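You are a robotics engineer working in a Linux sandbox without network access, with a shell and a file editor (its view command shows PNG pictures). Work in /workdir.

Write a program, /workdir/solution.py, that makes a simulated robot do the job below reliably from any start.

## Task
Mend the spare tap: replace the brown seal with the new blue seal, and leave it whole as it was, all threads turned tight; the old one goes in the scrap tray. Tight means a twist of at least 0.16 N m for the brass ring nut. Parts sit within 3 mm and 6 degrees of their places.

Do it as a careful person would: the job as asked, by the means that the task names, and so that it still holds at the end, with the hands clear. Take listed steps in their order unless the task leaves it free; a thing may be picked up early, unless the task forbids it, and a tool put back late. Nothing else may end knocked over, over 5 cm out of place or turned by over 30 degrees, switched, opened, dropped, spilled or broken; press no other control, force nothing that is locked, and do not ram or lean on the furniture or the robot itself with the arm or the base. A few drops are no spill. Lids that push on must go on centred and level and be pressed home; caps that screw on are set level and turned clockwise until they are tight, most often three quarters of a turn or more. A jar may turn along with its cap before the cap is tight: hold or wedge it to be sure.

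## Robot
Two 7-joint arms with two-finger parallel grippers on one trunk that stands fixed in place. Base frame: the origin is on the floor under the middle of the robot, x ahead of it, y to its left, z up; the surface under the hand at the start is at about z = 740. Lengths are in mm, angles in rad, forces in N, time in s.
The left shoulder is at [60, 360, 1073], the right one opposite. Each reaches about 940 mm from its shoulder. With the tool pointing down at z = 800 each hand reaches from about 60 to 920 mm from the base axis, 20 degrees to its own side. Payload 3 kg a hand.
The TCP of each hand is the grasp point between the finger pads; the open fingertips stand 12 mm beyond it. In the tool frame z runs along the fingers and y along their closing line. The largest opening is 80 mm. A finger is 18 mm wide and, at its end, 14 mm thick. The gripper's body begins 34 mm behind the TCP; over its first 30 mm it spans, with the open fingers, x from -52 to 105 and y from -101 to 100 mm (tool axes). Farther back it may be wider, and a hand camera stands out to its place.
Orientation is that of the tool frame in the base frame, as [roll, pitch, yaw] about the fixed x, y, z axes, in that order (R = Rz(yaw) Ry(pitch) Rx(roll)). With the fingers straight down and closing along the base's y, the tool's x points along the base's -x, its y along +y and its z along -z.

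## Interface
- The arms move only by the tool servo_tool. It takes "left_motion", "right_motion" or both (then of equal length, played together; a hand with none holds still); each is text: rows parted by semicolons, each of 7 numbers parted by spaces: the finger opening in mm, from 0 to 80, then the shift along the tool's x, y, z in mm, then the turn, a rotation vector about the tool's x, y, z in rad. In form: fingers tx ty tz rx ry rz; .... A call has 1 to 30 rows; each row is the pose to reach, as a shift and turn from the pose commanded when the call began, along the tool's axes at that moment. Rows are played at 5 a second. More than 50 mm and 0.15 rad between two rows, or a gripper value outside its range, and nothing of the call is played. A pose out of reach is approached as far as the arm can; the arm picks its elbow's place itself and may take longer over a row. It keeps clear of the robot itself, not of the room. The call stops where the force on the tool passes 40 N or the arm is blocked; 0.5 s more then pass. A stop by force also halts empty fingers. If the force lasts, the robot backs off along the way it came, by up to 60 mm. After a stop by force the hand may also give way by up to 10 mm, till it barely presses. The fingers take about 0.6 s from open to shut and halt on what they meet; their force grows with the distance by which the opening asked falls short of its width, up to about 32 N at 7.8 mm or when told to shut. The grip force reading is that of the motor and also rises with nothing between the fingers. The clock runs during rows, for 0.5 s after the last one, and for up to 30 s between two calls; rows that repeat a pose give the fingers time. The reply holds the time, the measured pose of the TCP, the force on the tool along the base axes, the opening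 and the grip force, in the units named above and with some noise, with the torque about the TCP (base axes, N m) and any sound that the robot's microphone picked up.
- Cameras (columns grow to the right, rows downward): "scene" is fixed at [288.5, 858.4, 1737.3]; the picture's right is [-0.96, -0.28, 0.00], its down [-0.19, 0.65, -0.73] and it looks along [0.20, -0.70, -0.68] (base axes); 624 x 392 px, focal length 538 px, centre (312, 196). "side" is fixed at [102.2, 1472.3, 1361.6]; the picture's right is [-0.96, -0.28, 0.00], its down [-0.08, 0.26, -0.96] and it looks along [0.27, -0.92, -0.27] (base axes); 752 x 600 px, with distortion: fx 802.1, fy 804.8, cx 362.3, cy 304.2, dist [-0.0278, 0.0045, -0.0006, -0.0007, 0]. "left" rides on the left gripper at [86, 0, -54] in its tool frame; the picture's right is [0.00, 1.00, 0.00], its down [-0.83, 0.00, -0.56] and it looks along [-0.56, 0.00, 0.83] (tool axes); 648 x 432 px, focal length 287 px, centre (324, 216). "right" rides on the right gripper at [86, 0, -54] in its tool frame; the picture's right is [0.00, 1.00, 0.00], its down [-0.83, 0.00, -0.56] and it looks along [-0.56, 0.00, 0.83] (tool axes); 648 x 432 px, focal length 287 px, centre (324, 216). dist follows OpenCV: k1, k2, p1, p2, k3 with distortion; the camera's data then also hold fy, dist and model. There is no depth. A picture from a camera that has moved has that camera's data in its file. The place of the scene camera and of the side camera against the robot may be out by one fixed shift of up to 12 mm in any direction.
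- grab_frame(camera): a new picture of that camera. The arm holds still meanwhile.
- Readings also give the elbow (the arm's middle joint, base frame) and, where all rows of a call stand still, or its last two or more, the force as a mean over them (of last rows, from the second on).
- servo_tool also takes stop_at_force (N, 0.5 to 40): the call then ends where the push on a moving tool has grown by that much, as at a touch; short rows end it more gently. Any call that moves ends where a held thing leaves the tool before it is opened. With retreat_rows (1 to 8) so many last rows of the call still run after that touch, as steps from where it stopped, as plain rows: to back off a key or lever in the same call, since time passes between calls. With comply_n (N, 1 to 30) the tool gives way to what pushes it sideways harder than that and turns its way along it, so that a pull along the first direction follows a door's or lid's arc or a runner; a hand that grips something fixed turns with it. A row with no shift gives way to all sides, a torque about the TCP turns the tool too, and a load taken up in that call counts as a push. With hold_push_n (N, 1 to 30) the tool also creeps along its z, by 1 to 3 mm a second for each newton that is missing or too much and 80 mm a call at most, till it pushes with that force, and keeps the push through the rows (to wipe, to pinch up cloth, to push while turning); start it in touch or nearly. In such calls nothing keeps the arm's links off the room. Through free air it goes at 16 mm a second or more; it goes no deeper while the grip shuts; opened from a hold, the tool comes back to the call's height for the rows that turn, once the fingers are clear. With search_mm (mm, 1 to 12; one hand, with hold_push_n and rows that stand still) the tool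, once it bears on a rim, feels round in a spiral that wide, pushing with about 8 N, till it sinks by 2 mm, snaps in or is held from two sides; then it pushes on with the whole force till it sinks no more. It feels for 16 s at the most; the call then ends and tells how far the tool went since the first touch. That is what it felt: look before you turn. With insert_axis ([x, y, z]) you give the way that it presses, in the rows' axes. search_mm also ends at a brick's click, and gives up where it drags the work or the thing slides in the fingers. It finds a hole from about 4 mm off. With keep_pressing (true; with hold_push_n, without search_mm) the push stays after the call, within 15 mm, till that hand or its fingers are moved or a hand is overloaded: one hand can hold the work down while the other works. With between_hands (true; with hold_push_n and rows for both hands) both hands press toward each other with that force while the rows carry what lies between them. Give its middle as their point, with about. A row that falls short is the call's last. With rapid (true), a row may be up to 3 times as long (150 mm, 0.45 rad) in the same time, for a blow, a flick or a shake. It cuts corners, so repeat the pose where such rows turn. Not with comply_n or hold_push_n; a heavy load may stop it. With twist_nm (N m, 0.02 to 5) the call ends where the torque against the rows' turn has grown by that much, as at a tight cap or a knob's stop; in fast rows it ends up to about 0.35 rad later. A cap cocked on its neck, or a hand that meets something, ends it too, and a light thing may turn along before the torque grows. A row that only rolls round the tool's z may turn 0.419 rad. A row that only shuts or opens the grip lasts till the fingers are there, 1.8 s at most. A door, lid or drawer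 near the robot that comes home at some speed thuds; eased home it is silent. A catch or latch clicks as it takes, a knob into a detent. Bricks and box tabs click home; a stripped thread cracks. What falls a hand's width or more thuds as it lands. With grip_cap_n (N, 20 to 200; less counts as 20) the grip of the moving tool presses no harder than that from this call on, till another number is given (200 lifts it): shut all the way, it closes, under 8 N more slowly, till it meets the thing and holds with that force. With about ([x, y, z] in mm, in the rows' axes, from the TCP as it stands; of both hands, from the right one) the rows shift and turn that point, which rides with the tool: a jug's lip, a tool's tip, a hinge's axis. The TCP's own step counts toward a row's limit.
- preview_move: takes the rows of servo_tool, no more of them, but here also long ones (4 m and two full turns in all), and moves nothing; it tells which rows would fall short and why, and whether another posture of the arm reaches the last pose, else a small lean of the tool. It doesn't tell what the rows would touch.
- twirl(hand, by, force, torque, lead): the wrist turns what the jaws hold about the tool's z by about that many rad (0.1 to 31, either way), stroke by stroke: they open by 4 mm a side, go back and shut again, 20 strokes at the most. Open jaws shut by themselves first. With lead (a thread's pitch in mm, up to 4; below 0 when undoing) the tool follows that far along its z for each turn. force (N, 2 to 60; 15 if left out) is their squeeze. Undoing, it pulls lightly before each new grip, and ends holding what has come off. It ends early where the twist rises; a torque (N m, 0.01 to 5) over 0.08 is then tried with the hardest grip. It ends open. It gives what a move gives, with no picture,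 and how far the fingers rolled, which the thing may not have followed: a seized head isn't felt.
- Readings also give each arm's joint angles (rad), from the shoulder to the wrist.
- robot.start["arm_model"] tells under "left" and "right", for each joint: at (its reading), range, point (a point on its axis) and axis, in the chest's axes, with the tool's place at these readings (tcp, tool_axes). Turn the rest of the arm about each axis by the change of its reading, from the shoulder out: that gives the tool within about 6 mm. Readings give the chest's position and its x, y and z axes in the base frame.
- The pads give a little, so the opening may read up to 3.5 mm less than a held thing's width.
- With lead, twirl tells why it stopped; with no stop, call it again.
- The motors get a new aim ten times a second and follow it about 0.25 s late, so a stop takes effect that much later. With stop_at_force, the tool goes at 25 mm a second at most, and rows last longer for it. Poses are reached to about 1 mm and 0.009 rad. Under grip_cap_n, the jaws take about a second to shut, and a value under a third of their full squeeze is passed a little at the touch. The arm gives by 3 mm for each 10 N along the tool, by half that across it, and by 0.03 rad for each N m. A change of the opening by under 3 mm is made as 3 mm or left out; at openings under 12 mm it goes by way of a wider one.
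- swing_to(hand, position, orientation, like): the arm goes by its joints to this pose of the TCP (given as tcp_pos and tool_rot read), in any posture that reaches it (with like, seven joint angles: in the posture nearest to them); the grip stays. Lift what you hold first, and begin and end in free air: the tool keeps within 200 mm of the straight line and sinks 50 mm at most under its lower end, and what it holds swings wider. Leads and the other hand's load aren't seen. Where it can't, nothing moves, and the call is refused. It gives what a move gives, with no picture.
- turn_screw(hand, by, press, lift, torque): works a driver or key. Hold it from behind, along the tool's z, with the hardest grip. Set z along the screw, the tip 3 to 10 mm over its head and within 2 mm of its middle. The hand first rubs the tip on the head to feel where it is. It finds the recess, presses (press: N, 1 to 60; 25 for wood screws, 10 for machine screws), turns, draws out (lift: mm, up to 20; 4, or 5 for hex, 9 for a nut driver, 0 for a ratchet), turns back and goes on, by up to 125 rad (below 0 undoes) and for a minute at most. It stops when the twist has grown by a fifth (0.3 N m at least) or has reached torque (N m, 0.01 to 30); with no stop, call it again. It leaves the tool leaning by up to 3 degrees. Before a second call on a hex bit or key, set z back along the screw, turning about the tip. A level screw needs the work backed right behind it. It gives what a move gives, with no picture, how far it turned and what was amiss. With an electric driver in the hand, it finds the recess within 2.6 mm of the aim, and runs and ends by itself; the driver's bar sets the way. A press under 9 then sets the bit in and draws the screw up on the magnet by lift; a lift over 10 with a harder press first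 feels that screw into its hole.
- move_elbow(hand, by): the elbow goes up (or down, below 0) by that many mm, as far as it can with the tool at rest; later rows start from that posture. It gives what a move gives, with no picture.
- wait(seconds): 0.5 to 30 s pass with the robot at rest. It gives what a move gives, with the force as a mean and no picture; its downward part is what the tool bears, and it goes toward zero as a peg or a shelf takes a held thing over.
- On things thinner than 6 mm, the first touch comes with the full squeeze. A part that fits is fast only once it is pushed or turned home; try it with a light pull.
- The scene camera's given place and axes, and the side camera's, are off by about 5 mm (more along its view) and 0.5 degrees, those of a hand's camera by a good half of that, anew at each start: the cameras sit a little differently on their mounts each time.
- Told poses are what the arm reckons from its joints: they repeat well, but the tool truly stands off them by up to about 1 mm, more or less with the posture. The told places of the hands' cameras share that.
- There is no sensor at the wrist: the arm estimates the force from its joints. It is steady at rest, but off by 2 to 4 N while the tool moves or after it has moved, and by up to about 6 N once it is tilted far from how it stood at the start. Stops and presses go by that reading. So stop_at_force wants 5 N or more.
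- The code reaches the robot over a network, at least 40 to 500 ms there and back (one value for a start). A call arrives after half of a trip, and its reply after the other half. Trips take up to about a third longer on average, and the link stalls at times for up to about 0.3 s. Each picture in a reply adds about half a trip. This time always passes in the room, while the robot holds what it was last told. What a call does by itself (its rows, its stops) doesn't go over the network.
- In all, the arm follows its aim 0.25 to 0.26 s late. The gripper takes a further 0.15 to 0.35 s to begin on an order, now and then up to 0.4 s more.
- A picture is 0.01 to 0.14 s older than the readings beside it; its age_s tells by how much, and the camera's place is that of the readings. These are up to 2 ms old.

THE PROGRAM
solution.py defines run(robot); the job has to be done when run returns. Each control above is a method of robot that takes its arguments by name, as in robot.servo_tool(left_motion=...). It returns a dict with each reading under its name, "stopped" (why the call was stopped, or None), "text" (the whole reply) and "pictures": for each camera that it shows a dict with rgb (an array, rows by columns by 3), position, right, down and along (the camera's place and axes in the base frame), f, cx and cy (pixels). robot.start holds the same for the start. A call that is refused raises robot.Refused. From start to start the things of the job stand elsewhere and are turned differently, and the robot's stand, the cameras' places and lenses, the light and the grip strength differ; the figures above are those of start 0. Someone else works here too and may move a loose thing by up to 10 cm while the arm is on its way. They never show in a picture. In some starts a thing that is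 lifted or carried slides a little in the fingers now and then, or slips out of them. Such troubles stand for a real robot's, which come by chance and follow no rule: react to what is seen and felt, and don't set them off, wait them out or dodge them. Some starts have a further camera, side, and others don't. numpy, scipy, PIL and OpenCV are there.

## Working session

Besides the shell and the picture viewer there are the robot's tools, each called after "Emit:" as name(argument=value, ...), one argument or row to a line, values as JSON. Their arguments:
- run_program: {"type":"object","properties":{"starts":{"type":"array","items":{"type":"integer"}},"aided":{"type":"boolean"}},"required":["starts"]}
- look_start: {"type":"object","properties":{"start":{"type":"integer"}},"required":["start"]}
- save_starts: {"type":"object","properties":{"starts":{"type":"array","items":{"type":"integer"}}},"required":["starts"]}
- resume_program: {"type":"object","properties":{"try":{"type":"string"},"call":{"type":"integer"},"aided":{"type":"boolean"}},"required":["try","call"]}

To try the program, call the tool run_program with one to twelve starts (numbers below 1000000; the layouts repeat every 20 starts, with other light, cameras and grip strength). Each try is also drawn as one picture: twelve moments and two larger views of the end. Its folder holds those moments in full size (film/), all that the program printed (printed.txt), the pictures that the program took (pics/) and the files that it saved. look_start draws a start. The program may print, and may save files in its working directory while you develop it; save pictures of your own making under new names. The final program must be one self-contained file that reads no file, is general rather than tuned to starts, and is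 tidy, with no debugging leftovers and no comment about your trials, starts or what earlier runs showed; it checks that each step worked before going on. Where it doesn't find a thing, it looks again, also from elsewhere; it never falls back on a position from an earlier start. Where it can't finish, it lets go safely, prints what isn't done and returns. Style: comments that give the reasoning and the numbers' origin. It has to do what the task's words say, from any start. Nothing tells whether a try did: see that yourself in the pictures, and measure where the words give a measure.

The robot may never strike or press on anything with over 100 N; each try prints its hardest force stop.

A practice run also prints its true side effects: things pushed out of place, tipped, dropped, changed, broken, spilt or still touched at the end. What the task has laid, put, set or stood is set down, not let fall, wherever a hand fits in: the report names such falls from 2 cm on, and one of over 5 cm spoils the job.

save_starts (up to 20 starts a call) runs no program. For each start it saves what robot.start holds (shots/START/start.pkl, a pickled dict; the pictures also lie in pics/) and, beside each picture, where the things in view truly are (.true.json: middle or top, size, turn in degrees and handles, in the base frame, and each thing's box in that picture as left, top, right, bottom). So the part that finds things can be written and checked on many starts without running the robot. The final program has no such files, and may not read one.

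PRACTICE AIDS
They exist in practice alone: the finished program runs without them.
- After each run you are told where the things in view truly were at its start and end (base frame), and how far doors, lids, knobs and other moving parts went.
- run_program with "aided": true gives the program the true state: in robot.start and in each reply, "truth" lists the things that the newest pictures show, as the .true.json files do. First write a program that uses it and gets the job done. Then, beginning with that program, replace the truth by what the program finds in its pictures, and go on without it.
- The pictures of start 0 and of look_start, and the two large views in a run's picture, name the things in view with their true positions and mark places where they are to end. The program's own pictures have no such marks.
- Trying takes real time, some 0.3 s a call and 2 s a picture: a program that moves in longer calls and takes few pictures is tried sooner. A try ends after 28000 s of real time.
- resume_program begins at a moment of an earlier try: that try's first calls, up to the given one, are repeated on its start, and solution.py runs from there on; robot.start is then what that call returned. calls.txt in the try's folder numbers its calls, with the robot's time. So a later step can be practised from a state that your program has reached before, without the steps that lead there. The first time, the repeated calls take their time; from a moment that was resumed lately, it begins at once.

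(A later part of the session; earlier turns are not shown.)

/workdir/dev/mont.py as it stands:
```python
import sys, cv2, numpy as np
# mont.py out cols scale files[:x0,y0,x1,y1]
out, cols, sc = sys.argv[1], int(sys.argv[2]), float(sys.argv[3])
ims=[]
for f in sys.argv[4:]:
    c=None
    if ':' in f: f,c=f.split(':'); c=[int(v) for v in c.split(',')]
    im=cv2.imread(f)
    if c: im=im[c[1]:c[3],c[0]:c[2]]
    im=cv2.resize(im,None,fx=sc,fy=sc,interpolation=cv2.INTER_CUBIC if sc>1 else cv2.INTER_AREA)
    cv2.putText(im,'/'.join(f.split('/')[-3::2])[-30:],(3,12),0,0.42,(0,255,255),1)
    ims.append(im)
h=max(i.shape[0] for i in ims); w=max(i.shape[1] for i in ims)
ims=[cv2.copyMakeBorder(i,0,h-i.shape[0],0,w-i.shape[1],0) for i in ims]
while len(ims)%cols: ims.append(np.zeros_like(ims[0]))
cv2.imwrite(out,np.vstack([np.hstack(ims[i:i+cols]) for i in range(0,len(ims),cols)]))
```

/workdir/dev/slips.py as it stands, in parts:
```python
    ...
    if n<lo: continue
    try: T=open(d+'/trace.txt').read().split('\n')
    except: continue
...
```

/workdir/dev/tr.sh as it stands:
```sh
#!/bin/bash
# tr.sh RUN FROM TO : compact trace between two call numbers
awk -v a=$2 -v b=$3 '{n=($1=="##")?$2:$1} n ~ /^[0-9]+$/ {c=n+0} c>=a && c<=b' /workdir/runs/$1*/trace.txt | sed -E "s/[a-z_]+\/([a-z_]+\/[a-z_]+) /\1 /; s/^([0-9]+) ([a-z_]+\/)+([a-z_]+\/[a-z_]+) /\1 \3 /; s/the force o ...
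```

```bash
cd /workdir && bash dev/tr.sh 094 28 212 200
```

```text
28 look_at/travel r t44 [78.5 -200.9 890.5] [90.1 0.1 0.1] F [-1.5 -0.9 -1.7] gap 78.0 E324,-370,1263 
29 look_at/view PIC right
30 look_at/travel r t48 [98.3 -180.9 889.2] [179.9 0.1 0.2] F [-0.1 -0.4 0. ] gap 78.0 E342,-396,1233 
31 look_at/view PIC right
## 31 take off the handle
32 hover/rise r t50 [98.8 -180.5 944.9] [179.7 0.1 0.2] F [0.5 0.8 -0.4] gap 58.1 E330,-394,1252 
33 hover/travel r t53 [-0.2 0.5 945.4] [89.5 0. 0.1] F [-0.3 0.4 -2.2] gap 58.1 E286,-309,1303 
34 draw_off/travel r t54 [-0.1 0.7 908.1] [89.7 0.1 0. ] F [-0.5 0.8 -0.1] gap 58.1 E297,-307,1290 
35 grasp/feel r t56 [0.4 -0.1 888.2] [89.8 0.1 0. ] F [-0.1 -0.7 0.5] gap 58.1 E304,-306,1282 {f8} 
36 grasp/fingers r t57 [0.4 -0.2 888.3] [89.8 0. 0. ] F [0.1 -1. 0.2] gap 37.8 E304,-306,1282 
37 fetch/draw_off r t59 [-0.1 0.2 906.1] [89.8 0.1 0. ] F [0.6 -1.2 -1.8] gap 37.8 E298,-307,1289 ['heard: pop']
38 draw_off/rise r t60 [0.1 0.1 945.7] [89.9 -0.3 -0.1] F [0.8 -1.3 -2.7] gap 19.5 E286,-310,1303 r2 the held thing left the tool; the commanded pose is now the measure ['heard: thud']
39 rise/fingers r t61 [0.2 0.2 945.5] [89.8 -0.3 -0.1] F [1. -1.2 -2.6] gap 0.0 E286,-310,1303 
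Trying to take off the handle: the handle slipped out of the fingers.
40 let_go/fingers r t63 [0.2 0.2 945.5] [89.8 -0.3 -0.1] F [1. -1.2 -2.8] gap 76.4 E286,-310,1303 
41 look_round/travel r t67 [-7.2 0.7 944.3] [-2.6 0.1 2.9] F [0.4 0.4 -1.5] gap 76.4 E276,-281,1305 
42 look_round/view PIC right
43 look_round/travel r t71 [1.7 -6.5 943.8] [104. 0.1 3.2] F [2.1 0. -0.9] gap 76.4 E288,-310,1300 
44 look_round/view PIC right
45 swing/rise r t82 [1.5 -7.3 1004.9] [103.9 -0. 3.3] F [-0.5 0.9 -3.5] gap 76.4 E270,-312,1317 
46 overview/swing r t85 [-136.5 59.6 1083.5] [-0. 0.2 26. ] F [0. -0.6 -2.7] gap 76.4 E233,-282,1337 {'position': [549.7047430994719, -40.36954689709228, 1083.6775286466266], 'orientation': [3.1415926
47 swing/travel r t86 [-136.2 60.4 1083.9] [-0. -0.3 26.1] F [0.6 -0.6 -2.5] gap 76.4 E235,-281,1337 
48 overview/view PIC right
49 look_down/travel r t89 [23.2 -76.5 990.7] [95.9 0.3 22.2] F [-0.8 -2. 0.4] gap 76.4 E284,-299,1303 
50 look_down/view PIC right
51 look_round/travel r t118 [-59.1 -37. 919.7] [-5.8 -0.2 3.2] F [0.2 -0.4 0.2] gap 76.4 E247,-300,1333 
52 look_round/view PIC right
53 look_round/travel r t123 [8. -94.7 919.9] [104.5 -0. 3.4] F [1.2 -0.1 -1.4] gap 76.4 E285,-342,1309 
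54 look_round/view PIC right
55 swing/rise r t154 [8.3 -95. 1005.3] [104.3 -0. 3.4] F [0.2 -0.9 -1. ] gap 76.4 E257,-342,1333 
56 overview/swing r t157 [-136.4 -280.5 1084.4] [0.1 -0.1 25.9] F [2.6 -0.4 -0.7] gap 76.4 E175,-364,1379 {'position': [549.7047430994719, -380.3695468970923, 1083.6775286466266], 'orientation': [3.14
57 swing/travel r t157 [-136.3 -279.5 1083.7] [0. -0.1 25.8] F [1.2 -1.1 -0.7] gap 76.4 E174,-364,1379 
58 overview/view PIC right
59 look_down/travel r t161 [50.3 -122.8 989.5] [91.3 0.1 21.9] F [0.4 -2.2 -0.8] gap 76.4 E297,-312,1291 
60 look_down/view PIC right
61 look_round/travel r t187 [-3.2 -103.1 919.2] [-12.9 0.2 3.3] F [0.2 0.1 -0.5] gap 76.4 E273,-315,1316 
62 look_round/view PIC right
63 look_round/travel r t191 [43.2 -159.5 918.8] [90.8 0.1 3.4] F [-1.2 -0.1 -1.1] gap 76.4 E300,-359,1294 
64 look_round/view PIC right
 @64 handle at [43. -121. 771.] err [0.7 0.1 -0.5] lean 140/141 head 133/133 score 0.80
65 hover/rise r t223 [42.5 -159.8 944.1] [90.5 0.2 3.5] F [0.1 0.4 -1.2] gap 57.3 E292,-359,1303 
66 hover/travel r t224 [42.8 -121.3 944.5] [94.6 0. 0. ] F [-1.6 0. -0.6] gap 57.3 E296,-354,1298 
67 move_aside/travel r t225 [42.8 -121.8 944.4] [94.5 0. -0.1] F [-1.8 0.5 -0.5] gap 57.3 E296,-354,1298 
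68 grasp/feel r t230 [42.9 -121.8 878.3] [94.5 0. -0.1] F [0.2 -1. 1.4] gap 57.3 E316,-354,1274 {f8} 
69 grasp/feel r t235 [43. -121.5 813.1] [94.5 0. -0.1] F [0.1 0.5 0.4] gap 57.3 E339,-352,1243 {f8} 
70 grasp/feel r t238 [42.2 -121.3 771.1] [94.6 0. -0.1] F [1. -2.1 0.3] gap 57.3 E352,-349,1220 {f8} 
71 grasp/fingers r t240 [42.2 -121.4 771.2] [94.6 0. -0.1] F [1.4 -2.5 0.5] gap 37.1 E352,-349,1220 
72 put_aside/rise r t242 [42.7 -121.6 944.7] [94.5 0. 0. ] F [-0.9 0.7 -2.5] gap 37.1 E296,-354,1299 
73 put_aside/travel r t246 [-300.5 -39.6 945.5] [134.9 -0.1 0. ] F [-0.6 0.7 -2. ] gap 37.1 E29,-315,1394 
74 put_aside/travel r t247 [-300.9 -39.1 830. ] [134.9 -0. -0.1] F [-0.3 -1.1 0.5] gap 37.1 E168,-318,1378 
75 put_aside/feel r t252 [-300.3 -38.9 771.2] [134.9 -0. -0.1] F [0.9 -0.3 -0.7] gap 37.1 E232,-305,1344 {f6} r22 TOUCH 
76 put_aside/feel r t253 [-300.3 -38.9 771.2] [134.9 -0. -0.1] F [0.1 0.2 -0.5] gap 37.1 E233,-306,1345 {f6} r2 TOUCH 
77 put_aside/fingers r t255 [-300.3 -38.9 771.2] [134.9 -0. -0.1] F [-0.1 0.4 -0.6] gap 78.0 E233,-305,1345 
78 put_aside/rise r t257 [-300.7 -39.3 944.7] [134.9 -0. 0. ] F [-0.9 0.4 -1.2] gap 78.0 E29,-313,1395 
79 swing/rise r t258 [-299.8 -39.7 1004.5] [134.8 -0. 0. ] F [-0.4 -0.4 -2.2] gap 78.0 E-15,-317,1387 
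80 overview/swing r t263 [-136.6 60.4 1084.2] [-0.1 -0.1 25.9] F [1.6 -0.8 -0.2] gap 78.0 E235,-282,1337 {'position': [549.7047430994719, -40.36954689709228, 1083.6775286466266], 'orientation': [3.141
81 swing/travel r t264 [-136.2 59.4 1083.8] [0. -0.1 25.9] F [1.7 -0.2 -0.8] gap 78.0 E234,-283,1338 
82 overview/view PIC right
83 look_down/travel r t268 [-343.5 -16.4 990. ] [120.9 0.2 22. ] F [1. -3.1 -0.8] gap 78.0 E13,-359,1396 
84 look_down/view PIC right
85 look_round/travel r t273 [-361.2 -37.8 919.2] [11.9 0.3 3.4] F [0.7 0.1 -0.5] gap 78.0 E23,-344,1397 
86 look_round/view PIC right
87 look_round/travel r t277 [-290.2 -68.3 919.2] [121.9 0.2 3. ] F [-0.2 0.5 0.2] gap 78.0 E71,-347,1398 
88 look_round/view PIC right
 @88 handle at [-314. -26. 767.] err [0.8 1. -1.8] lean 176/175 head 164/166 score 0.75
89 hover/rise r t279 [-290.4 -68.7 945.1] [121.6 0.2 3.1] F [-0.4 2. -0.8] gap 58.1 E51,-356,1399 
90 hover/travel r t281 [-314.1 -26.7 944.7] [74.3 -0.1 0. ] F [0.2 -1.4 -2.1] gap 58.1 E45,-345,1398 
91 move_aside/travel r t282 [-314. -26.7 944.6] [74.5 0. 0. ] F [0.5 -1.1 -1.8] gap 58.1 E45,-345,1398 
92 grasp/feel r t287 [-313.8 -26.8 880.4] [74.5 0. 0. ] F [1.3 -0.3 -1.4] gap 58.1 E100,-320,1395 {f8} 
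93 grasp/feel r t292 [-314.4 -26.4 815. ] [74.5 0. -0.1] F [1.3 -0.1 -0.6] gap 58.1 E169,-294,1374 {f8} 
94 grasp/feel r t295 [-314. -26.5 767.5] [74.5 0. -0.1] F [0.8 -0.8 1. ] gap 58.1 E214,-270,1346 {f8} 
95 grasp/fingers r t297 [-314.1 -26.5 767.6] [74.6 0.1 -0.1] F [1.2 -1.3 1.4] gap 38.2 E214,-270,1346 
96 put_aside/rise r t300 [-314.3 -26.9 944.8] [74.5 -0.1 0. ] F [0.4 -0.4 -4.2] gap 37.8 E42,-343,1399 
97 put_aside/travel r t303 [-300.5 -40.6 944.5] [-44.6 0.1 0.3] F [1.1 -0.7 -1.3] gap 37.8 E32,-318,1396 
98 put_aside/travel r t305 [-300.7 -40.5 829.9] [-44.9 0.2 0.4] F [-0.6 0.9 -2. ] gap 37.8 E165,-317,1379 
99 put_aside/feel r t310 [-300.6 -39.8 770.2] [-44.8 0.6 0.1] F [0.2 0.8 -0.7] gap 37.8 E232,-303,1344 {f6} r22 TOUCH 
100 put_aside/feel r t312 [-301. -40. 769.8] [-44.8 0.7 0.3] F [1.9 0. -0.5] gap 37.8 E233,-303,1344 {f6} r3 TOUCH 
101 put_aside/fingers r t313 [-301.3 -39.6 769.8] [-44.8 -0. 0.3] F [1. -0.6 -0.6] gap 77.6 E233,-304,1344 
102 put_aside/rise r t316 [-301.2 -39.9 944.5] [-44.9 -0. 0.3] F [0.2 -1. -0.4] gap 77.6 E28,-314,1395 
103 swing/rise r t317 [-301.3 -40.3 1004.5] [-44.9 -0. 0.3] F [-0.1 1.4 -0.8] gap 77.6 E-14,-321,1389 
104 overview/swing r t320 [-136.7 59.8 1083.6] [0.1 -0.1 26.1] F [0.1 -1.1 0.5] gap 77.6 E233,-280,1337 {'position': [549.7047430994719, -40.36954689709228, 1083.6775286466266], 'orientation': [3.1415
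105 swing/travel r t320 [-136.5 59.7 1084. ] [-0. 0. 26.1] F [-0.2 -0.6 0.6] gap 77.6 E233,-281,1338 
106 overview/view PIC right
107 look_down/travel r t325 [-277.2 -15.3 990.1] [114.8 -0.2 22.2] F [1.2 1. 1.2] gap 77.6 E63,-331,1397 
108 look_down/view PIC right
109 look_round/travel r t329 [-347.3 -48.1 919.6] [8.4 -0. 3.1] F [0.4 2. 1. ] gap 77.6 E28,-342,1397 
110 look_round/view PIC right
111 look_round/travel r t334 [-275.4 -82.7 918.9] [118.9 -0.1 3.2] F [-0.3 0.9 -0.6] gap 77.6 E77,-344,1399 
112 look_round/view PIC right
 @112 handle at [-301. -41. 767.] err [0.2 -0.8 -0.1] lean 174/175 head 47/47 score 0.71
113 swing/rise r t336 [-276.4 -83.1 1005.3] [118.7 -0.1 3.2] F [-0.4 -0.8 -0.7] gap 57.7 E17,-373,1397 
114 turn_up/swing r t340 [-302.5 -38.4 1004.8] [-43.7 0.3 0.1] F [-0.4 -1.7 0.1] gap 57.7 E-46,-269,1368 {'position': [383.39539041650465, -139.2662488732753, 1005.0], 'orientation': [3.14159265358979
115 swing/travel r t341 [-302.9 -39.7 1004.9] [-43.2 -0.2 -0.2] F [-0.1 -0.2 -0.3] gap 57.7 E-48,-265,1366 
116 turn_up/travel r t343 [-303.1 -39.7 813.5] [-43.5 -0.2 -30.2] F [0.7 -1. -0.9] gap 57.7 E2,-132,1299 
117 grasp/feel r t346 [-303.1 -40.1 772.8] [-43.5 -0.3 -30. ] F [-0.4 0. -0.5] gap 57.7 E28,-107,1277 {f8} 
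118 grasp/fingers r t349 [-303.1 -40.3 772.9] [-43.5 -0.3 -30. ] F [-0.6 0. -0.3] gap 37.4 E29,-107,1277 
119 turn_up/rise r t350 [-303.1 -40.3 805.1] [-43.5 -0.4 -29.9] F [0.4 -1.2 -3.9] gap 37.4 E8,-127,1296 
120 turn_up/travel r t352 [-303.3 -40.2 804.8] [-43.2 -0.4 -0.1] F [0.6 -0.4 -2.4] gap 0.0 E134,-229,1363 r7 the held thing left the tool; the commanded pose is now the measure 
121 travel/fingers r t353 [-303.4 -40.3 804.7] [-43.2 -0.4 -0.2] F [0.3 0.3 -2.1] gap 0.0 E135,-229,1361 
Trying to take off the handle: the handle slipped out of the fingers.
122 let_go/fingers r t355 [-303.4 -40.3 804.7] [-43.2 -0.4 -0.2] F [0.3 0.4 -2.1] gap 76.4 E135,-229,1361 
123 let_go/rise r t357 [-302.9 -40.8 945.1] [-43.2 -0.4 -0.2] F [0.7 1.5 -1.3] gap 76.4 E114,-442,1383 
124 swing/rise r t359 [-303.4 -40.6 1005. ] [-43.2 -0.3 -0.1] F [-0.2 0.7 0.2] gap 76.4 E97,-482,1374 
125 overview/swing r t363 [-136.3 -280.2 1083.7] [-0.1 -0.1 25.9] F [1.9 -1. -0.9] gap 76.4 E175,-363,1379 {'position': [549.7047430994719, -380.3695468970923, 1083.6775286466266], 'orientation': [3.1
126 swing/travel r t364 [-136.3 -280.1 1083.6] [-0.1 -0.2 25.9] F [1.9 -0.9 -0.9] gap 76.4 E175,-363,1379 
127 overview/view PIC right
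128 look_down/travel r t367 [-312.2 17.1 990.7] [41.5 0.1 22.2] F [-0.7 -2.6 -0.7] gap 76.4 E104,-312,1393 
129 look_down/view PIC right
130 look_round/travel r t381 [-367.7 -35.9 919.9] [46.6 0. 3.2] F [-0.1 0.4 1. ] gap 76.4 E18,-346,1396 
131 look_round/view PIC right
132 look_round/travel r t385 [-286.2 -18.4 919.8] [156.9 -0.3 3.2] F [0.2 0.7 -1.7] gap 76.4 E88,-332,1397 
133 look_round/view PIC right
134 swing/rise r t418 [-285.2 -18.4 1005.2] [156.7 -0.1 3.2] F [0.7 -0.4 0.7] gap 76.4 E36,-363,1399 
135 overview/swing r t422 [-136.2 60.3 1083.3] [0.1 0.1 26. ] F [-0.7 -1.2 -1. ] gap 76.4 E232,-278,1338 {'position': [549.7047430994719, -40.36954689709228, 1083.6775286466266], 'orientation': [3.141
136 swing/travel r t423 [-136.2 60.2 1083.4] [0.2 0.1 26. ] F [-0.7 -1.1 -0.9] gap 76.4 E232,-278,1337 
137 overview/view PIC right
138 look_down/travel r t425 [-313.2 17.2 989.4] [41.7 -0.1 22. ] F [0.4 0.4 -1. ] gap 76.4 E103,-314,1393 
139 look_down/view PIC right
140 look_round/travel r t440 [-368.8 -37.8 920. ] [46.6 -0.3 3.1] F [0.4 -0.2 -0.7] gap 76.4 E23,-356,1398 
141 look_round/view PIC right
142 look_round/travel r t444 [-282.8 -20.2 919.4] [156.8 0.1 3. ] F [-0.6 0.2 -0.1] gap 76.4 E93,-335,1397 
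143 look_round/view PIC right
 @143 handle at [-343. 9. 756.] err [-0.1 -1.2 -2.9] lean 88/90 head 51/52 score 0.55
144 hover/rise r t476 [-283.2 -20.7 944.7] [156.6 0.2 3.1] F [0.8 -0.7 -2.1] gap 57.3 E76,-346,1399 
145 hover/travel r t481 [-332.7 4.2 945.1] [-2.8 -0.2 0.7] F [2.3 -0.5 0.3] gap 57.3 E41,-333,1397 
146 hover/travel r t483 [-343.6 9.7 945.7] [-38.7 -0.1 -0.1] F [0.8 0.1 -1.5] gap 57.3 E26,-329,1396 
147 move_aside/travel r t483 [-343.5 9.8 945.8] [-38.7 -0.1 -0.1] F [0.9 0.1 -1.4] gap 57.3 E26,-329,1396 
148 grasp/feel r t488 [-343.9 9.3 880.2] [-38.7 -0.1 -0.1] F [0.1 -1.8 0.5] gap 57.3 E89,-308,1394 {f8} 
149 grasp/feel r t494 [-344. 9. 815.4] [-38.6 -0.1 -0.1] F [2.2 -1.2 -0.6] gap 57.3 E170,-294,1373 {f8} 
150 grasp/feel r t498 [-344.3 9.3 755.7] [-38.7 -0.1 0. ] F [0.3 -0.7 0.3] gap 57.3 E218,-252,1338 {f8} 
151 grasp/fingers r t500 [-344. 9.3 755.8] [-38.7 0. 0. ] F [0.2 -0.6 0.4] gap 37.1 E218,-252,1338 
152 put_aside/rise r t502 [-344.3 9.5 944.6] [-38.7 -0.1 0. ] F [1.7 0.6 -3.4] gap 37.1 E33,-336,1398 
153 put_aside/travel r t507 [-303.9 -36.2 944.5] [120.1 0.1 0.2] F [0.7 -0.3 -1.7] gap 36.7 E62,-365,1400 
154 put_aside/travel r t508 [-300.8 -39.9 945.1] [134.5 0. 0.2] F [-0.5 -0.3 -2. ] gap 36.7 E64,-367,1398 
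155 put_aside/travel r t510 [-300.1 -41.3 830.1] [134.7 -0. 0.2] F [-0.7 -2. -2.1] gap 36.7 E150,-294,1379 
156 put_aside/feel r t515 [-299.8 -40.7 766. ] [134.7 -0. 0.2] F [0.8 0.5 -1.4] gap 36.7 E203,-250,1344 {f6} 
157 put_aside/feel r t516 [-300.1 -40.4 756. ] [134.7 -0. 0.2] F [0.9 -1. 0.2] gap 36.7 E212,-245,1337 {f6} r4 TOUCH 
158 put_aside/feel r t518 [-300.1 -40.4 755.9] [134.7 0.1 0.2] F [0.1 -1.5 1. ] gap 36.7 E212,-245,1337 {f6} r1 TOUCH 
159 put_aside/fingers r t519 [-300.3 -40.4 756. ] [135. 0.1 0.2] F [0. -1.5 0.2] gap 78.0 E212,-245,1337 
160 put_aside/rise r t522 [-300.4 -41. 945.4] [135. -0. 0.3] F [0.9 1.1 -2.3] gap 78.4 E64,-367,1399 
161 swing/rise r t523 [-300.1 -40.9 1005.2] [135. 0.1 0.3] F [1.2 -0.4 -2.2] gap 78.4 E32,-394,1397 
162 overview/swing r t526 [-135.5 -280. 1083.6] [0. 0. 26.3] F [0.7 0.4 -0.5] gap 78.4 E177,-362,1377 {'position': [549.7047430994719, -380.3695468970923, 1083.6775286466266], 'orientation': [3.141592
163 swing/travel r t527 [-136.6 -279.7 1083.2] [0. -0.1 25.6] F [1.6 -0.8 -1. ] gap 78.4 E173,-362,1379 
164 overview/view PIC right
165 look_down/travel r t530 [-296.1 -78.7 988.8] [28.5 -0.3 21.8] F [3. -2.9 -1.1] gap 78.4 E76,-336,1397 
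166 look_down/view PIC right
167 look_round/travel r t543 [-317.5 -100.8 919.3] [32.8 -0.1 3.2] F [1.1 -0.3 -0.1] gap 78.4 E37,-351,1398 
168 look_round/view PIC right
169 look_round/travel r t548 [-244. -103.9 919.2] [143. -0.1 3.4] F [1.1 -1.4 -0.3] gap 78.4 E94,-348,1398 
170 look_round/view PIC right
171 swing/rise r t580 [-244.8 -104.4 1005.3] [142.9 -0.1 3.4] F [0.6 -1.2 -0.4] gap 78.4 E36,-375,1398 
172 overview/swing r t584 [-135.7 60.4 1083.2] [-0. -0. 26.2] F [-0.8 -0.9 0.6] gap 78.4 E233,-277,1336 {'position': [549.7047430994719, -40.36954689709228, 1083.6775286466266], 'orientation': [3.1415
173 swing/travel r t585 [-136.2 59.5 1083.7] [0. -0. 25.7] F [0.6 -0.9 -1.1] gap 78.4 E230,-277,1339 
174 overview/view PIC right
175 look_down/travel r t587 [-308.4 -82.3 989.2] [29.1 -0.1 21.8] F [0.8 -1. -1.2] gap 78.4 E66,-345,1399 
176 look_down/view PIC right
177 look_round/travel r t612 [-308.7 -96.9 920. ] [32.9 0. 3. ] F [0.7 -0.9 -0.9] gap 78.4 E49,-354,1399 
178 look_round/view PIC right
179 look_round/travel r t616 [-241. -99.2 919.2] [142.7 -0.2 3.2] F [-0.6 -0.4 -0.9] gap 78.4 E98,-346,1397 
180 look_round/view PIC right
 @180 handle at [-269. -66. 765.] err [4.9 -2.5 3.9] lean 93/90 head 173/175 score 0.51
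181 hover/rise r t644 [-241.4 -99.6 944.9] [142.5 -0.2 3.3] F [-1.1 -1.2 -1. ] gap 57.3 E79,-357,1399 
182 hover/travel r t646 [-269.6 -65.8 945.2] [83.4 -0.2 0. ] F [-0.4 -1.7 -0.1] gap 57.3 E68,-350,1399 
183 move_aside/travel r t647 [-269.4 -65.7 945.3] [83.7 -0.2 0. ] F [-0.4 -1.7 -0.1] gap 57.3 E68,-350,1399 
184 grasp/feel r t652 [-268.9 -65.2 878.6] [83.7 -0.2 0. ] F [-1.2 -1.7 0.1] gap 57.3 E123,-325,1392 {f8} 
185 grasp/feel r t657 [-268.8 -65.1 812.9] [83.7 -0.1 0. ] F [1. -1.7 -1.6] gap 57.3 E184,-298,1369 {f8} 
186 grasp/feel r t661 [-268.4 -65.2 764.8] [83.8 -0.1 0. ] F [-1.1 -0.5 -1.2] gap 57.3 E227,-276,1340 {f8} 
187 grasp/fingers r t663 [-268.4 -65.2 764.9] [83.7 -0.2 0. ] F [-0.9 -0.2 -1.1] gap 37.1 E227,-276,1340 
188 put_aside/rise r t665 [-268.9 -65.6 945.2] [83.7 -0.2 0. ] F [0.2 -0.2 -1.2] gap 37.1 E68,-346,1398 
189 put_aside/travel r t669 [-293.8 -44.7 944.5] [-19.1 0.1 -0.1] F [-0.5 -2.1 0.2] gap 23.4 E45,-332,1398 r15 the held thing left the tool; the commanded pose is now the measur ['heard: thud']
190 travel/fingers r t670 [-293.5 -45. 944.3] [-19. 0.1 -0.1] F [0.3 -1.3 -0.3] gap 0.0 E45,-332,1398 ['heard: thud, thud']
Trying to take off the handle: the handle slipped out of the fingers.
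191 let_go/fingers r t672 [-293.5 -45. 944.4] [-19. 0.1 -0.1] F [0.3 -1.3 -0.2] gap 75.7 E45,-332,1398 
192 let_go/rise r t672 [-293.5 -45. 944.4] [-19. 0.1 -0.1] F [0.2 -1.3 -0.2] gap 75.7 E45,-332,1398 
193 swing/rise r t674 [-293.7 -44.4 1005.2] [-19. 0.2 -0.1] F [-0.1 -1. -1.1] gap 75.7 E3,-344,1394 
194 overview/swing r t676 [-135.8 60.3 1083. ] [0.1 0.1 25.8] F [-0.5 -0.9 -3.5] gap 75.7 E233,-282,1337 {'position': [549.7047430994719, -40.36954689709228, 1083.6775286466266], 'orientation': [3.141
195 swing/travel r t677 [-135.7 60.1 1083.9] [0. 0.2 26.3] F [0.9 0.2 -3.2] gap 75.7 E235,-282,1337 
196 overview/view PIC right
197 overview/swing r t680 [-136.1 -278.7 1083.6] [0.2 -0.2 25.9] F [-1.3 -1.9 -0.1] gap 75.7 E174,-363,1379 {'position': [549.7047430994719, -380.3695468970923, 1083.6775286466266], 'orientation': [3.
198 swing/travel r t681 [-136.1 -281.3 1083.5] [-0.2 0.2 25.9] F [-0.7 -1.4 -1.2] gap 75.7 E175,-363,1379 
199 overview/view PIC right
Trying to take off the handle: the handle is not to be seen.
200 look_round/travel r t685 [-6.1 -0.6 945.5] [-2.6 -0. 3.5] F [-0.6 -1.8 -2.1] gap 75.7 E279,-284,1303 
201 look_round/view PIC right
202 look_round/travel r t689 [1.8 -6.5 944.5] [103.9 0. 3.3] F [0.3 -1.1 -1.1] gap 75.7 E288,-312,1301 
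203 look_round/view PIC right
204 swing/rise r t699 [1.6 -6.8 1004.8] [103.6 0.1 3.2] F [0.2 -0.1 -0.7] gap 75.7 E273,-315,1317 
205 overview/swing r t701 [-136.3 -280.4 1083.9] [-0. 0.3 25.9] F [0.1 -0.8 -0.4] gap 75.7 E174,-366,1379 {'position': [549.7047430994719, -380.3695468970923, 1083.6775286466266], 'orientation': [3.14
206 swing/travel r t702 [-136. -279.3 1084. ] [0.1 -0.3 26. ] F [1.1 -1.1 -0.7] gap 75.7 E175,-366,1379 
207 overview/view PIC right
208 overview/swing r t704 [-136.3 61.1 1083.5] [0.2 -0.3 25.7] F [-0.1 -1.4 -1.2] gap 75.7 E234,-281,1337 {'position': [549.7047430994719, -40.36954689709228, 1083.6775286466266], 'orientation': [3.14
209 swing/travel r t705 [-136.4 59.4 1084.1] [0.1 -0. 26.1] F [1.2 -0.6 0. ] gap 75.7 E234,-281,1337 
210 overview/view PIC right
Trying to take off the handle: the handle is not to be seen.
211 look_round/travel r t707 [-6.6 -3.8 943.6] [27.5 0.2 3.6] F [0.3 0.7 -0.3] gap 75.7 E281,-288,1302 
212 look_round/view PIC right
```

View /workdir/runs/094_start104/film.png

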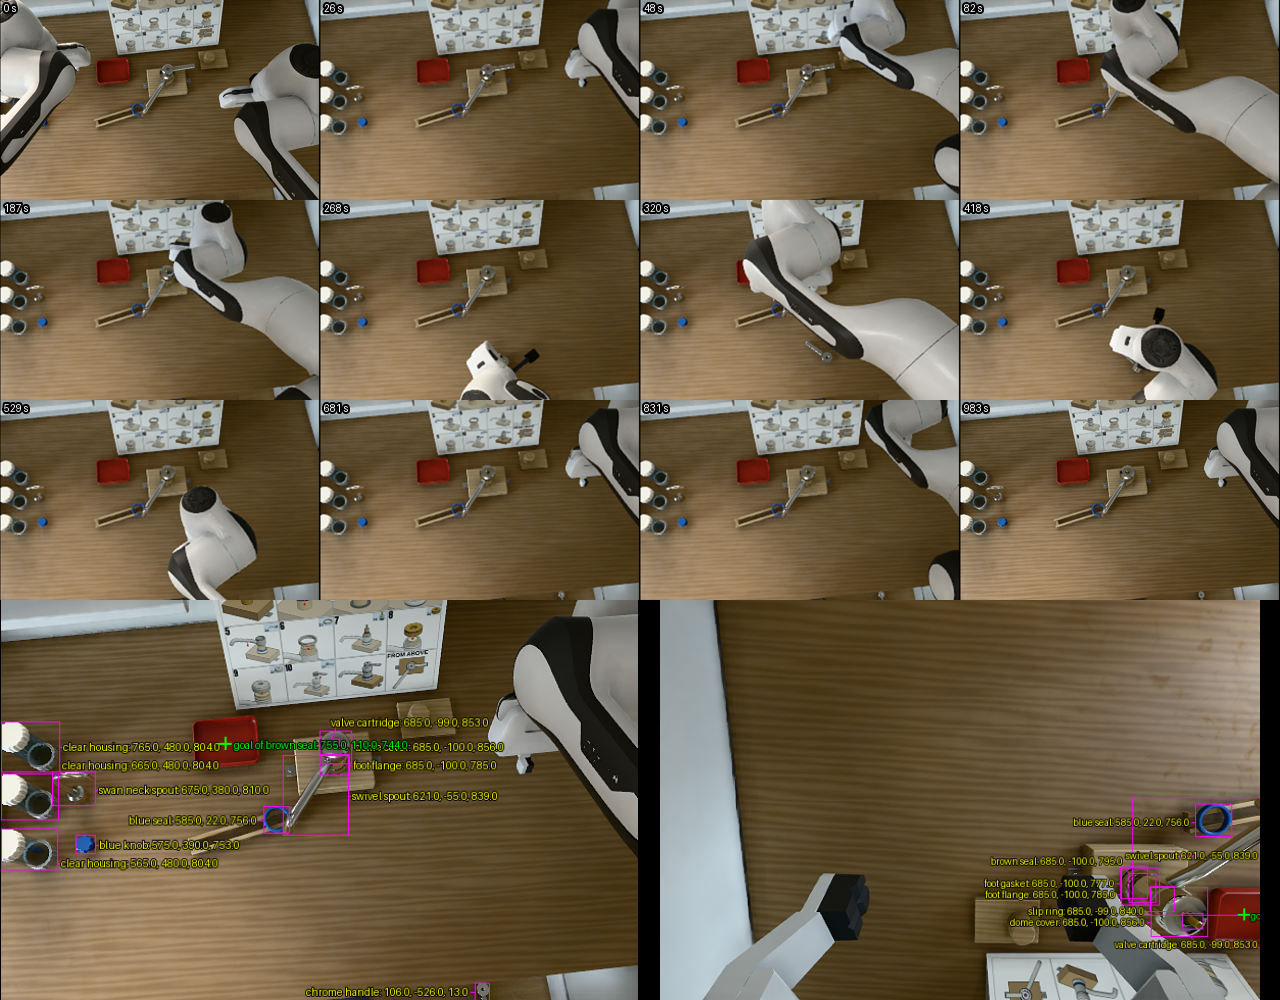

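```bash
cd /workdir && ls runs/093_start104/pics | tail -8 && python dev/mont.py /tmp/m.png 2 1 $(ls runs/093_start104/pics/*.png | tail -2) && cat > solution.py <<'EOF'
def run(robot):
    print(robot.start['text'])
    robot.grab_frame(camera='right')
EOF
```

```text
252_right.json
252_right.png
254_right.json
254_right.png
258_right.json
258_right.png
269_right.json
269_right.png
```

View /tmp/m.png

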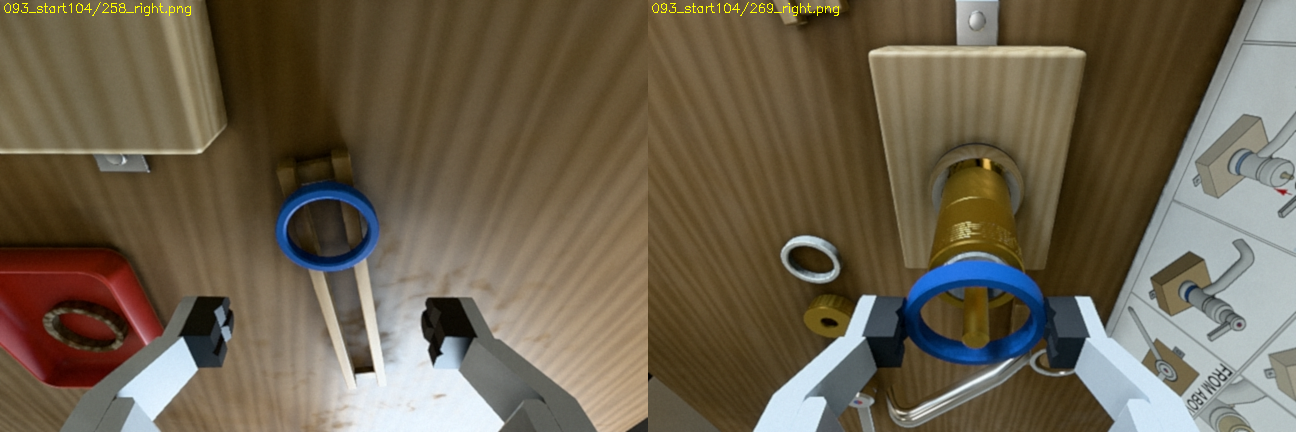

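Emit:
resume_program(
  try="093_start104",
  call=233,
)

```text
start 104: the program ran to its end; ended at 450 s after 1 calls; force stops 2, the hardest at 40 N; side effects: none; picture: runs/095_start104/film.png
truly, at the start (base frame, mm): foot gasket middle [685.0, -100.0, 777.0], turned -90.0 degrees; foot flange middle [685.0, -100.0, 785.0], turned -90.0 degrees; blue seal middle [585.0, 22.0, 756.0], turned -78.0 degrees; swivel spout middle [621.0, -55.0, 839.0], turned 145.0 degrees; slip ring middle [685.0, -99.0, 840.0], turned -90.0 degrees; dome cover middle [685.0, -100.0, 856.0], turned -90.0 degrees; chrome handle middle [685.0, -137.0, 887.0], turned -90.0 degrees; brown seal middle [685.0, -100.0, 795.0], turned -90.0 degrees; scrap top [755.0, 110.0, 744.0], turned -90.0 degrees; swan neck spout middle [675.0, 380.0, 810.0], turned -90.0 degrees; scrap tray middle [755.0, 110.0, 751.0], turned -90.0 degrees; ring rest middle [571.0, 91.0, 746.0], turned -78.0 degrees; blue knob middle [575.0, 390.0, 753.0], turned -90.0 degrees; clear housing middle [665.0, 480.0, 804.0], turned -90.0 degrees; clear housing middle [565.0, 480.0, 804.0], turned -90.0 degrees; clear housing middle [765.0, 480.0, 804.0], turned -90.0 degrees
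truly, at the end (base frame, mm): foot gasket middle [685.0, -100.0, 777.0], turned -90.0 degrees; foot flange middle [685.0, -100.0, 785.0], turned -90.0 degrees; blue seal middle [685.0, -100.0, 795.0], turned 98.0 degrees; swivel spout middle [690.0, -305.0, 791.0], turned -161.0 degrees; slip ring middle [537.0, -194.0, 744.0], turned -138.0 degrees; valve cartridge middle [685.0, -99.0, 853.0], turned -90.0 degrees; brass ring nut middle [536.0, -270.0, 748.0], turned -105.0 degrees; dome cover middle [537.0, -346.0, 752.0], turned 2.0 degrees; chrome handle middle [536.0, -458.0, 758.0], turned -90.0 degrees; brown seal middle [755.0, 116.0, 748.0], turned -86.0 degrees; scrap top [755.0, 110.0, 744.0], turned -90.0 degrees; leaflet middle [925.0, -122.0, 873.0], turned -90.0 degrees; ring rest middle [574.0, 91.0, 746.0], turned -77.0 degrees; scrap tray middle [755.0, 110.0, 751.0], turned -90.0 degrees; clear housing middle [565.0, 480.0, 804.0], turned -90.0 degrees; clear housing middle [665.0, 480.0, 804.0], turned -90.0 degrees
time: 449.6
left_tcp_pos: [430.4, 520.3, 1079.8]
left_tool_rot: [-3.138, -0.351, -3.141]
left_force: [1.2, -0.1, -0.1]
left_mean force: [1.38, -0.77, 0.23]
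left_torque: [0.11, 0.17, -0.11]
left_finger_gap: 55.8
left_finger_force: 0.0
left_joint angles: [0.019, -0.251, -0.347, 2.264, -0.185, 1.457, -0.25]
left_elbow: [56.9, 388.1, 1398.0]
right_tcp_pos: [685.2, -96.3, 861.5]
right_tool_rot: [-3.126, 0.019, 1.569]
right_force: [0.1, -0.6, -1.0]
right_mean force: [0.39, -0.73, 5.68]
right_torque: [0.02, -0.01, 0.0]
right_finger_gap: 39.8
right_finger_force: 34.8
right_joint angles: [0.52, 0.663, -0.138, 1.663, 0.099, 0.843, 1.916]
right_elbow: [290.0, -240.9, 1271.9]
right joints allow a turn about the tool's z of: [0.524, -6.109]
the right tool went since the first touch: [0.0, 0.0, -0.6]
chest position: [-0.0, -0.0, 1073.1]
chest axes: [[1.0, 0.0, 0.0], [0.0, 1.0, 0.0], [0.0, 0.0, 1.0]]
stops so far: 2, the hardest at 40 N
stopped in row 5 (right hand): the force on the tool passed its limit at 40 N (the readings are from after the stop); the commanded pose is now the measured one
```

```bash
cd /workdir && cat dev/slips.py; python dev/slips.py 060 | tail -80; echo; for f in runs/0[5-9]*/trace.txt; do grep -HE "^[0-9]+ (scrap_old_seal|put_on_new_seal)" $f | awk '{for(i=1;i<=NF;i++) if($i=="gap"){g=$(i+1); if(g>26.5&&g<45.5) print $1,$2,g}}'; done | sed 's/runs\///; s/\/trace.txt//' | head -60
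```

```text
import glob,re,sys
lo=int(sys.argv[1]) if len(sys.argv)>1 else 46
tot=0
for d in sorted(glob.glob('/workdir/runs/*')):
    n=int(d.split('/')[-1][:3])
    if n<lo: continue
    try: T=open(d+'/trace.txt').read().split('\n')
    except: continue
    if not any('find the tap' in l for l in T[:3]): continue
    ev=[]; thr=[]
    for i,l in enumerate(T):
        if 'DROP @' in l: ev.append('DROP')
        if 'slipped' in l and l.startswith('Trying'):
            j=i-1
            while j>0 and (not re.match(r'\d+ ',T[j]) or T[j].split()[1].endswith('fingers')): j-=1
            w=T[j].split()[1].split('/')
            z=re.search(r'\[([^\]]*)\]',T[j]).group(1).split()[2]
            ev.append(re.search(r': the (.*) slipped',l).group(1)+'@'+'/'.join(w[-3:])+':'+z)
        m=re.search(r'load (.*) moved \[([^\]]*)\]',l)
        if m and m.group(1)!='spout' and abs(float(m.group(2).split()[2]))>2.5 and 'thread_on' not in T[i-2]: ev.append('slide '+m.group(1)+m.group(2).split()[2])
        if re.match(r'\d+ put_on_new_seal/lower/feel',l) and 'carry' in T[i-1]:
            thr.append(re.search(r'gap ([\d.]+)',l).group(1))
    print(d.split('/')[-1],thr,ev)
062_start0 ['49.6', '48.6'] ['DROP', 'ring nut@take_off/park/travel:945.2', 'slide blue seal-4.5', 'DROP', 'blue seal@thread_on/carry/travel:883.3', 'DROP', 'blue seal@fetch/pick_up/rise:945.6', 'DROP', 'spout@fetch/lift_spout/rise:944.7']
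062_start1 ['35.4', '36.0', '35.7', '36.5', '35.7'] ['DROP', 'ring nut@lay/carry/travel:912.1', 'DROP', 'slip ring@fetch/draw_off/rise:944.4', 'DROP', 'slip ring@fetch/draw_off/rise:926.4', 'DROP', 'blue seal@put_on_new_seal/travel:944.2', 'DROP', 'blue seal@fetch/draw_off/rise:945.3', 'blue seal@fetch/draw_off/rise:913.2', 'blue seal@put_on_new_seal/lower/feel:881.', 'blue seal@put_on_new_seal/lower/feel:881.1', 'blue seal@put_on_new_seal/lower/feel:880.2', 'blue seal@put_on_new_seal/lower/feel:883.', 'blue seal@put_on_new_seal/lower/feel:881.6']
062_start2 [] ['DROP', 'handle@take_off/park/travel:944.8']
062_start3 [] ['DROP', 'handle@take_off/park/travel:945.2']
064_start2 [] []
064_start3 [] []
064_start4 [] []
064_start5 [] []
065_start2 [] ['DROP', 'handle@lay/carry/travel:912.7', 'DROP', 'dome@take_off/park/travel:944.8']
065_start3 ['40.8', '49.0'] ['DROP', 'handle@take_off/park/travel:944.5', 'handle@fetch/pick_up/rise:872.2', 'DROP', 'dome@lay/carry/travel:911.8', 'DROP', 'slip ring@lay/carry/travel:811.3', 'DROP', 'blue seal@put_on_new_seal/travel:944.8', 'blue seal@let_go/put_aside/feel:765.5', 'DROP', 'spout@hang_spout/carry/travel:904.']
065_start4 [] ['DROP', 'spout@hang_spout/carry/travel:927.7', 'DROP', 'spout@hang_spout/carry/travel:946.3']
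065_start5 ['48.6'] ['DROP', 'handle@take_off/park/travel:944.7', 'handle@lay/carry/travel:783.3', 'ring nut@fetch/draw_off/rise:943.4', 'DROP', 'ring nut@take_off/park/travel:945.3', 'DROP', 'slip ring@fetch/draw_off/rise:930.1', 'DROP', 'slip ring@fetch/draw_off/rise:945.2', 'DROP', 'spout@hang_spout/carry/travel:945.9']
066_start31 ['48.7'] []
066_start32 ['48.3'] ['brown seal@scrap_old_seal/lift_old_seal/rise:939.2']
066_start33 ['48.0'] []
066_start34 ['48.2'] ['slide ring nut-3.1', 'dome@fetch/pick_up/rise:861.']
066_start35 ['0.0', '48.6'] ['handle@take_off/park/travel:945.2', 'brown seal@scrap_old_seal/lift_old_seal/rise:938.', 'blue seal@put_on_new_seal/travel:943.9', 'blue seal@put_on_new_seal/lower/feel:895.1']
066_start36 ['48.9'] []
066_start37 ['48.3'] ['spout@fetch/lift_spout/rise:945.8']
066_start38 ['48.2'] []
079_start40 ['48.5'] ['slide ring nut-3.6']
079_start41 ['48.5'] ['slide ring nut-8.9']
079_start42 ['48.3'] []
079_start43 ['49.0'] []
079_start46 ['48.2'] []
079_start48 ['48.8'] []
080_start44 ['48.2'] ['slide ring nut3.1']
080_start45 ['48.6'] ['slide ring nut-4.5']
080_start47 ['0.0', '48.7'] ['blue seal@put_on_new_seal/lower/feel:895.1', 'blue seal@put_on_new_seal/travel:945.1']
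080_start49 ['48.6'] []
080_start50 ['48.4'] []
080_start51 ['12.6', '7.8'] ['brown seal@scrap_old_seal/lift_old_seal:847.3', 'blue seal@put_on_new_seal/lower/feel:883.8', 'blue seal@fetch/draw_off/rise:945.5', 'blue seal@put_on_new_seal/lower/feel:893.8', 'blue seal@fetch/put_aside/travel:878.5']
080_start52 ['48.2'] []
080_start53 ['48.3'] []
080_start54 ['0.0', '48.7'] ['blue seal@put_on_new_seal/lower/feel:895.6', 'dome@fetch/pick_up/rise:862.2']
080_start55 ['48.3'] ['brown seal@scrap_old_seal/lift_old_seal:876.9', 'brown seal@fetch/draw_off/rise:915.3', 'handle@fetch/pick_up/rise:881.4', 'handle@move_aside/put_aside/rise:839.6']
087_start56 ['48.6'] []
087_start57 ['48.5'] []
087_start58 ['48.8'] []
087_start59 ['48.4'] []
087_start60 ['48.1'] []
087_start61 ['48.3'] []
087_start62 ['48.6'] []
087_start63 ['48.5'] []
087_start64 ['48.3'] []
087_start65 ['49.4'] []
087_start66 ['48.1'] []
087_start67 ['7.9'] ['handle@take_off/park/travel:945.2', 'blue seal@put_on_new_seal/lower/feel:882.2', 'dome@fetch/pick_up/rise:842.6']
088_start68 ['48.4'] []
088_start69 ['48.6'] ['ring nut@take_off/fetch/draw_off:900.7']
088_start70 ['48.7'] []
088_start71 [] ['handle@fetch/draw_off/rise:945.', 'spout@take_off/fetch/lift_spout:893.5']
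088_start72 ['48.2'] []
088_start73 ['48.0'] []
088_start74 ['49.0'] ['ring nut@fetch/pick_up/rise:828.']
088_start75 ['49.0'] ['handle@fetch/pick_up/rise:825.1', 'handle@fetch/pick_up/rise:932.', 'slide handle-2.6']
088_start76 ['48.4'] []
088_start77 ['48.4'] ['slide slip ring-4.8']
088_start78 ['48.3'] ['slide ring nut-4.', 'blue seal@fetch/pick_up/rise:860.3', 'blue seal@fetch/pick_up/rise:945.3']
088_start79 ['48.4'] []
090_start80 ['48.0'] ['DROP', 'dome@fetch/draw_off/rise:917.1', 'DROP', 'dome@fetch/pick_up/rise:812.7']
090_start81 ['48.0'] ['dome@fetch/pick_up/rise:833.2', 'DROP', 'handle@thread_on/carry/travel:907.1']
090_start82 ['48.6'] ['DROP', 'spout@fetch/lift_spout/rise:931.6', 'spout@move_aside/put_aside/rise:945.', 'DROP', 'spout@take_off/hang_spout/rise:873.5', 'DROP', 'dome@fetch/pick_up/rise:944.4', 'DROP', 'handle@thread_on/carry/travel:925.9']
090_start83 ['48.4'] ['DROP', 'slip ring@fetch/draw_off/rise:930.1', 'DROP', 'blue seal@put_on_new_seal/travel:945.', 'DROP', 'handle@fetch/pick_up/rise:796.2', 'DROP', 'handle@thread_on/carry/travel:925.6']
090_start84 ['47.9'] ['DROP', 'dome@fetch/draw_off/rise:945.3', 'dome@take_off/fetch/draw_off:902.']
090_start85 ['48.2'] ['handle@take_off/park/travel:945.9', 'ring nut@take_off/fetch/draw_off:893.7', 'DROP', 'ring nut@fetch/draw_off/rise:917.5', 'DROP', 'ring nut@fetch/draw_off/rise:916.6', 'slide ring nut-4.6', 'DROP', 'spout@hang_spout/carry/travel:928.', 'DROP', 'brown seal@lay/carry/travel:843.6', 'handle@put_on/travel:944.8', 'handle@fetch/pick_up/rise:830.']
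090_start86 ['48.8'] ['DROP', 'spout@hang_spout/carry/travel:833.4', 'DROP', 'spout@fetch/lift_spout/rise:872.2', 'DROP', 'blue seal@fetch/pick_up/rise:944.9', 'DROP', 'handle@fetch/pick_up/rise:814.1']
090_start87 ['48.6'] ['DROP', 'spout@hang_spout/carry/travel:908.3', 'DROP', 'spout@take_off/hang_spout/rise:910.4', 'DROP', 'slip ring@fetch/pick_up/rise:945.3', 'slide ring nut-3.', 'DROP', 'dome@fetch/pick_up/rise:869.']
094_start104 [] ['handle@fetch/draw_off/rise:945.7', 'handle@fetch/turn_up/travel:804.8', 'handle@move_aside/put_aside/travel:944.5']

050_start21:132 scrap_old_seal/lift_old_seal/clear_away/travel 44.7
050_start21:133 scrap_old_seal/lift_old_seal/clear_away/travel 44.7
050_start22:129 scrap_old_seal/lift_old_seal/clear_away/travel 45.0
050_start22:130 scrap_old_seal/lift_old_seal/clear_away/travel 45.0
050_start22:144 scrap_old_seal/lift_old_seal 27.6
050_start22:145 scrap_old_seal/lift_old_seal/fingers 42.8
050_start22:148 scrap_old_seal/lift_old_seal/clear_away/travel 45.0
050_start22:153 scrap_old_seal/lift_old_seal/clear_away/travel 45.0
050_start22:155 scrap_old_seal/lift_old_seal/clear_away/travel 45.0
050_start22:160 scrap_old_seal/lift_old_seal/clear_away/travel 45.0
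050_start23:129 scrap_old_seal/lift_old_seal/clear_away/travel 44.8
050_start23:130 scrap_old_seal/lift_old_seal/clear_away/travel 44.8
050_start23:144 scrap_old_seal/lift_old_seal 26.6
050_start24:129 scrap_old_seal/lift_old_seal/clear_away/travel 44.6
050_start24:130 scrap_old_seal/lift_old_seal/clear_away/travel 44.6
050_start25:129 scrap_old_seal/lift_old_seal/clear_away/travel 44.7
050_start25:130 scrap_old_seal/lift_old_seal/clear_away/travel 44.7
050_start26:129 scrap_old_seal/lift_old_seal/clear_away/travel 44.5
050_start26:130 scrap_old_seal/lift_old_seal/clear_away/travel 44.5
050_start27:129 scrap_old_seal/lift_old_seal/clear_away/travel 44.7
050_start27:130 scrap_old_seal/lift_old_seal/clear_away/travel 44.7
050_start28:130 scrap_old_seal/lift_old_seal/clear_away/travel 44.7
050_start28:131 scrap_old_seal/lift_old_seal/clear_away/travel 44.7
050_start29:153 scrap_old_seal/lift_old_seal/clear_away/travel 44.7
050_start29:154 scrap_old_seal/lift_old_seal/clear_away/travel 44.7
050_start29:241 put_on_new_seal/fetch/draw_off 30.1
050_start30:129 scrap_old_seal/lift_old_seal/clear_away/travel 44.6
050_start30:130 scrap_old_seal/lift_old_seal/clear_away/travel 44.6
056_start22:132 scrap_old_seal/clear_away/travel 45.0
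056_start22:133 scrap_old_seal/clear_away/travel 45.0
056_start22:136 scrap_old_seal/lift_old_seal/clear_away/travel 45.0
056_start22:172 put_on_new_seal/fetch/pick_up/fingers 43.4
056_start22:173 put_on_new_seal/fetch/pick_up 43.4
056_start22:174 put_on_new_seal/fetch/pick_up/rise 43.1
056_start22:175 put_on_new_seal/travel 43.1
056_start22:176 put_on_new_seal/carry/travel 43.1
056_start22:177 put_on_new_seal/lower/feel 43.1
056_start22:200 put_on_new_seal/fetch/pick_up/fingers 43.4
056_start22:201 put_on_new_seal/fetch/pick_up 43.7
056_start22:202 put_on_new_seal/fetch/pick_up/rise 43.1
056_start22:203 put_on_new_seal/travel 43.1
056_start22:204 put_on_new_seal/carry/travel 43.1
056_start22:205 put_on_new_seal/lower/feel 43.1
056_start22:229 put_on_new_seal/fetch/pick_up/fingers 43.1
056_start22:230 put_on_new_seal/fetch/pick_up 43.4
056_start22:231 put_on_new_seal/fetch/pick_up/rise 43.1
056_start22:232 put_on_new_seal/travel 43.1
056_start22:233 put_on_new_seal/carry/travel 43.1
056_start22:234 put_on_new_seal/lower/feel 43.1
056_start22:257 put_on_new_seal/fetch/pick_up/fingers 43.4
056_start22:258 put_on_new_seal/fetch/pick_up 43.1
056_start22:259 put_on_new_seal/fetch/pick_up/rise 43.1
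056_start22:260 put_on_new_seal/travel 43.1
056_start22:261 put_on_new_seal/carry/travel 43.1
056_start22:262 put_on_new_seal/lower/feel 43.1
056_start22:285 put_on_new_seal/fetch/pick_up/fingers 43.4
056_start22:286 put_on_new_seal/fetch/pick_up 43.1
056_start22:287 put_on_new_seal/fetch/pick_up/rise 43.1
056_start22:288 put_on_new_seal/travel 43.1
056_start22:289 put_on_new_seal/carry/travel 43.1
```

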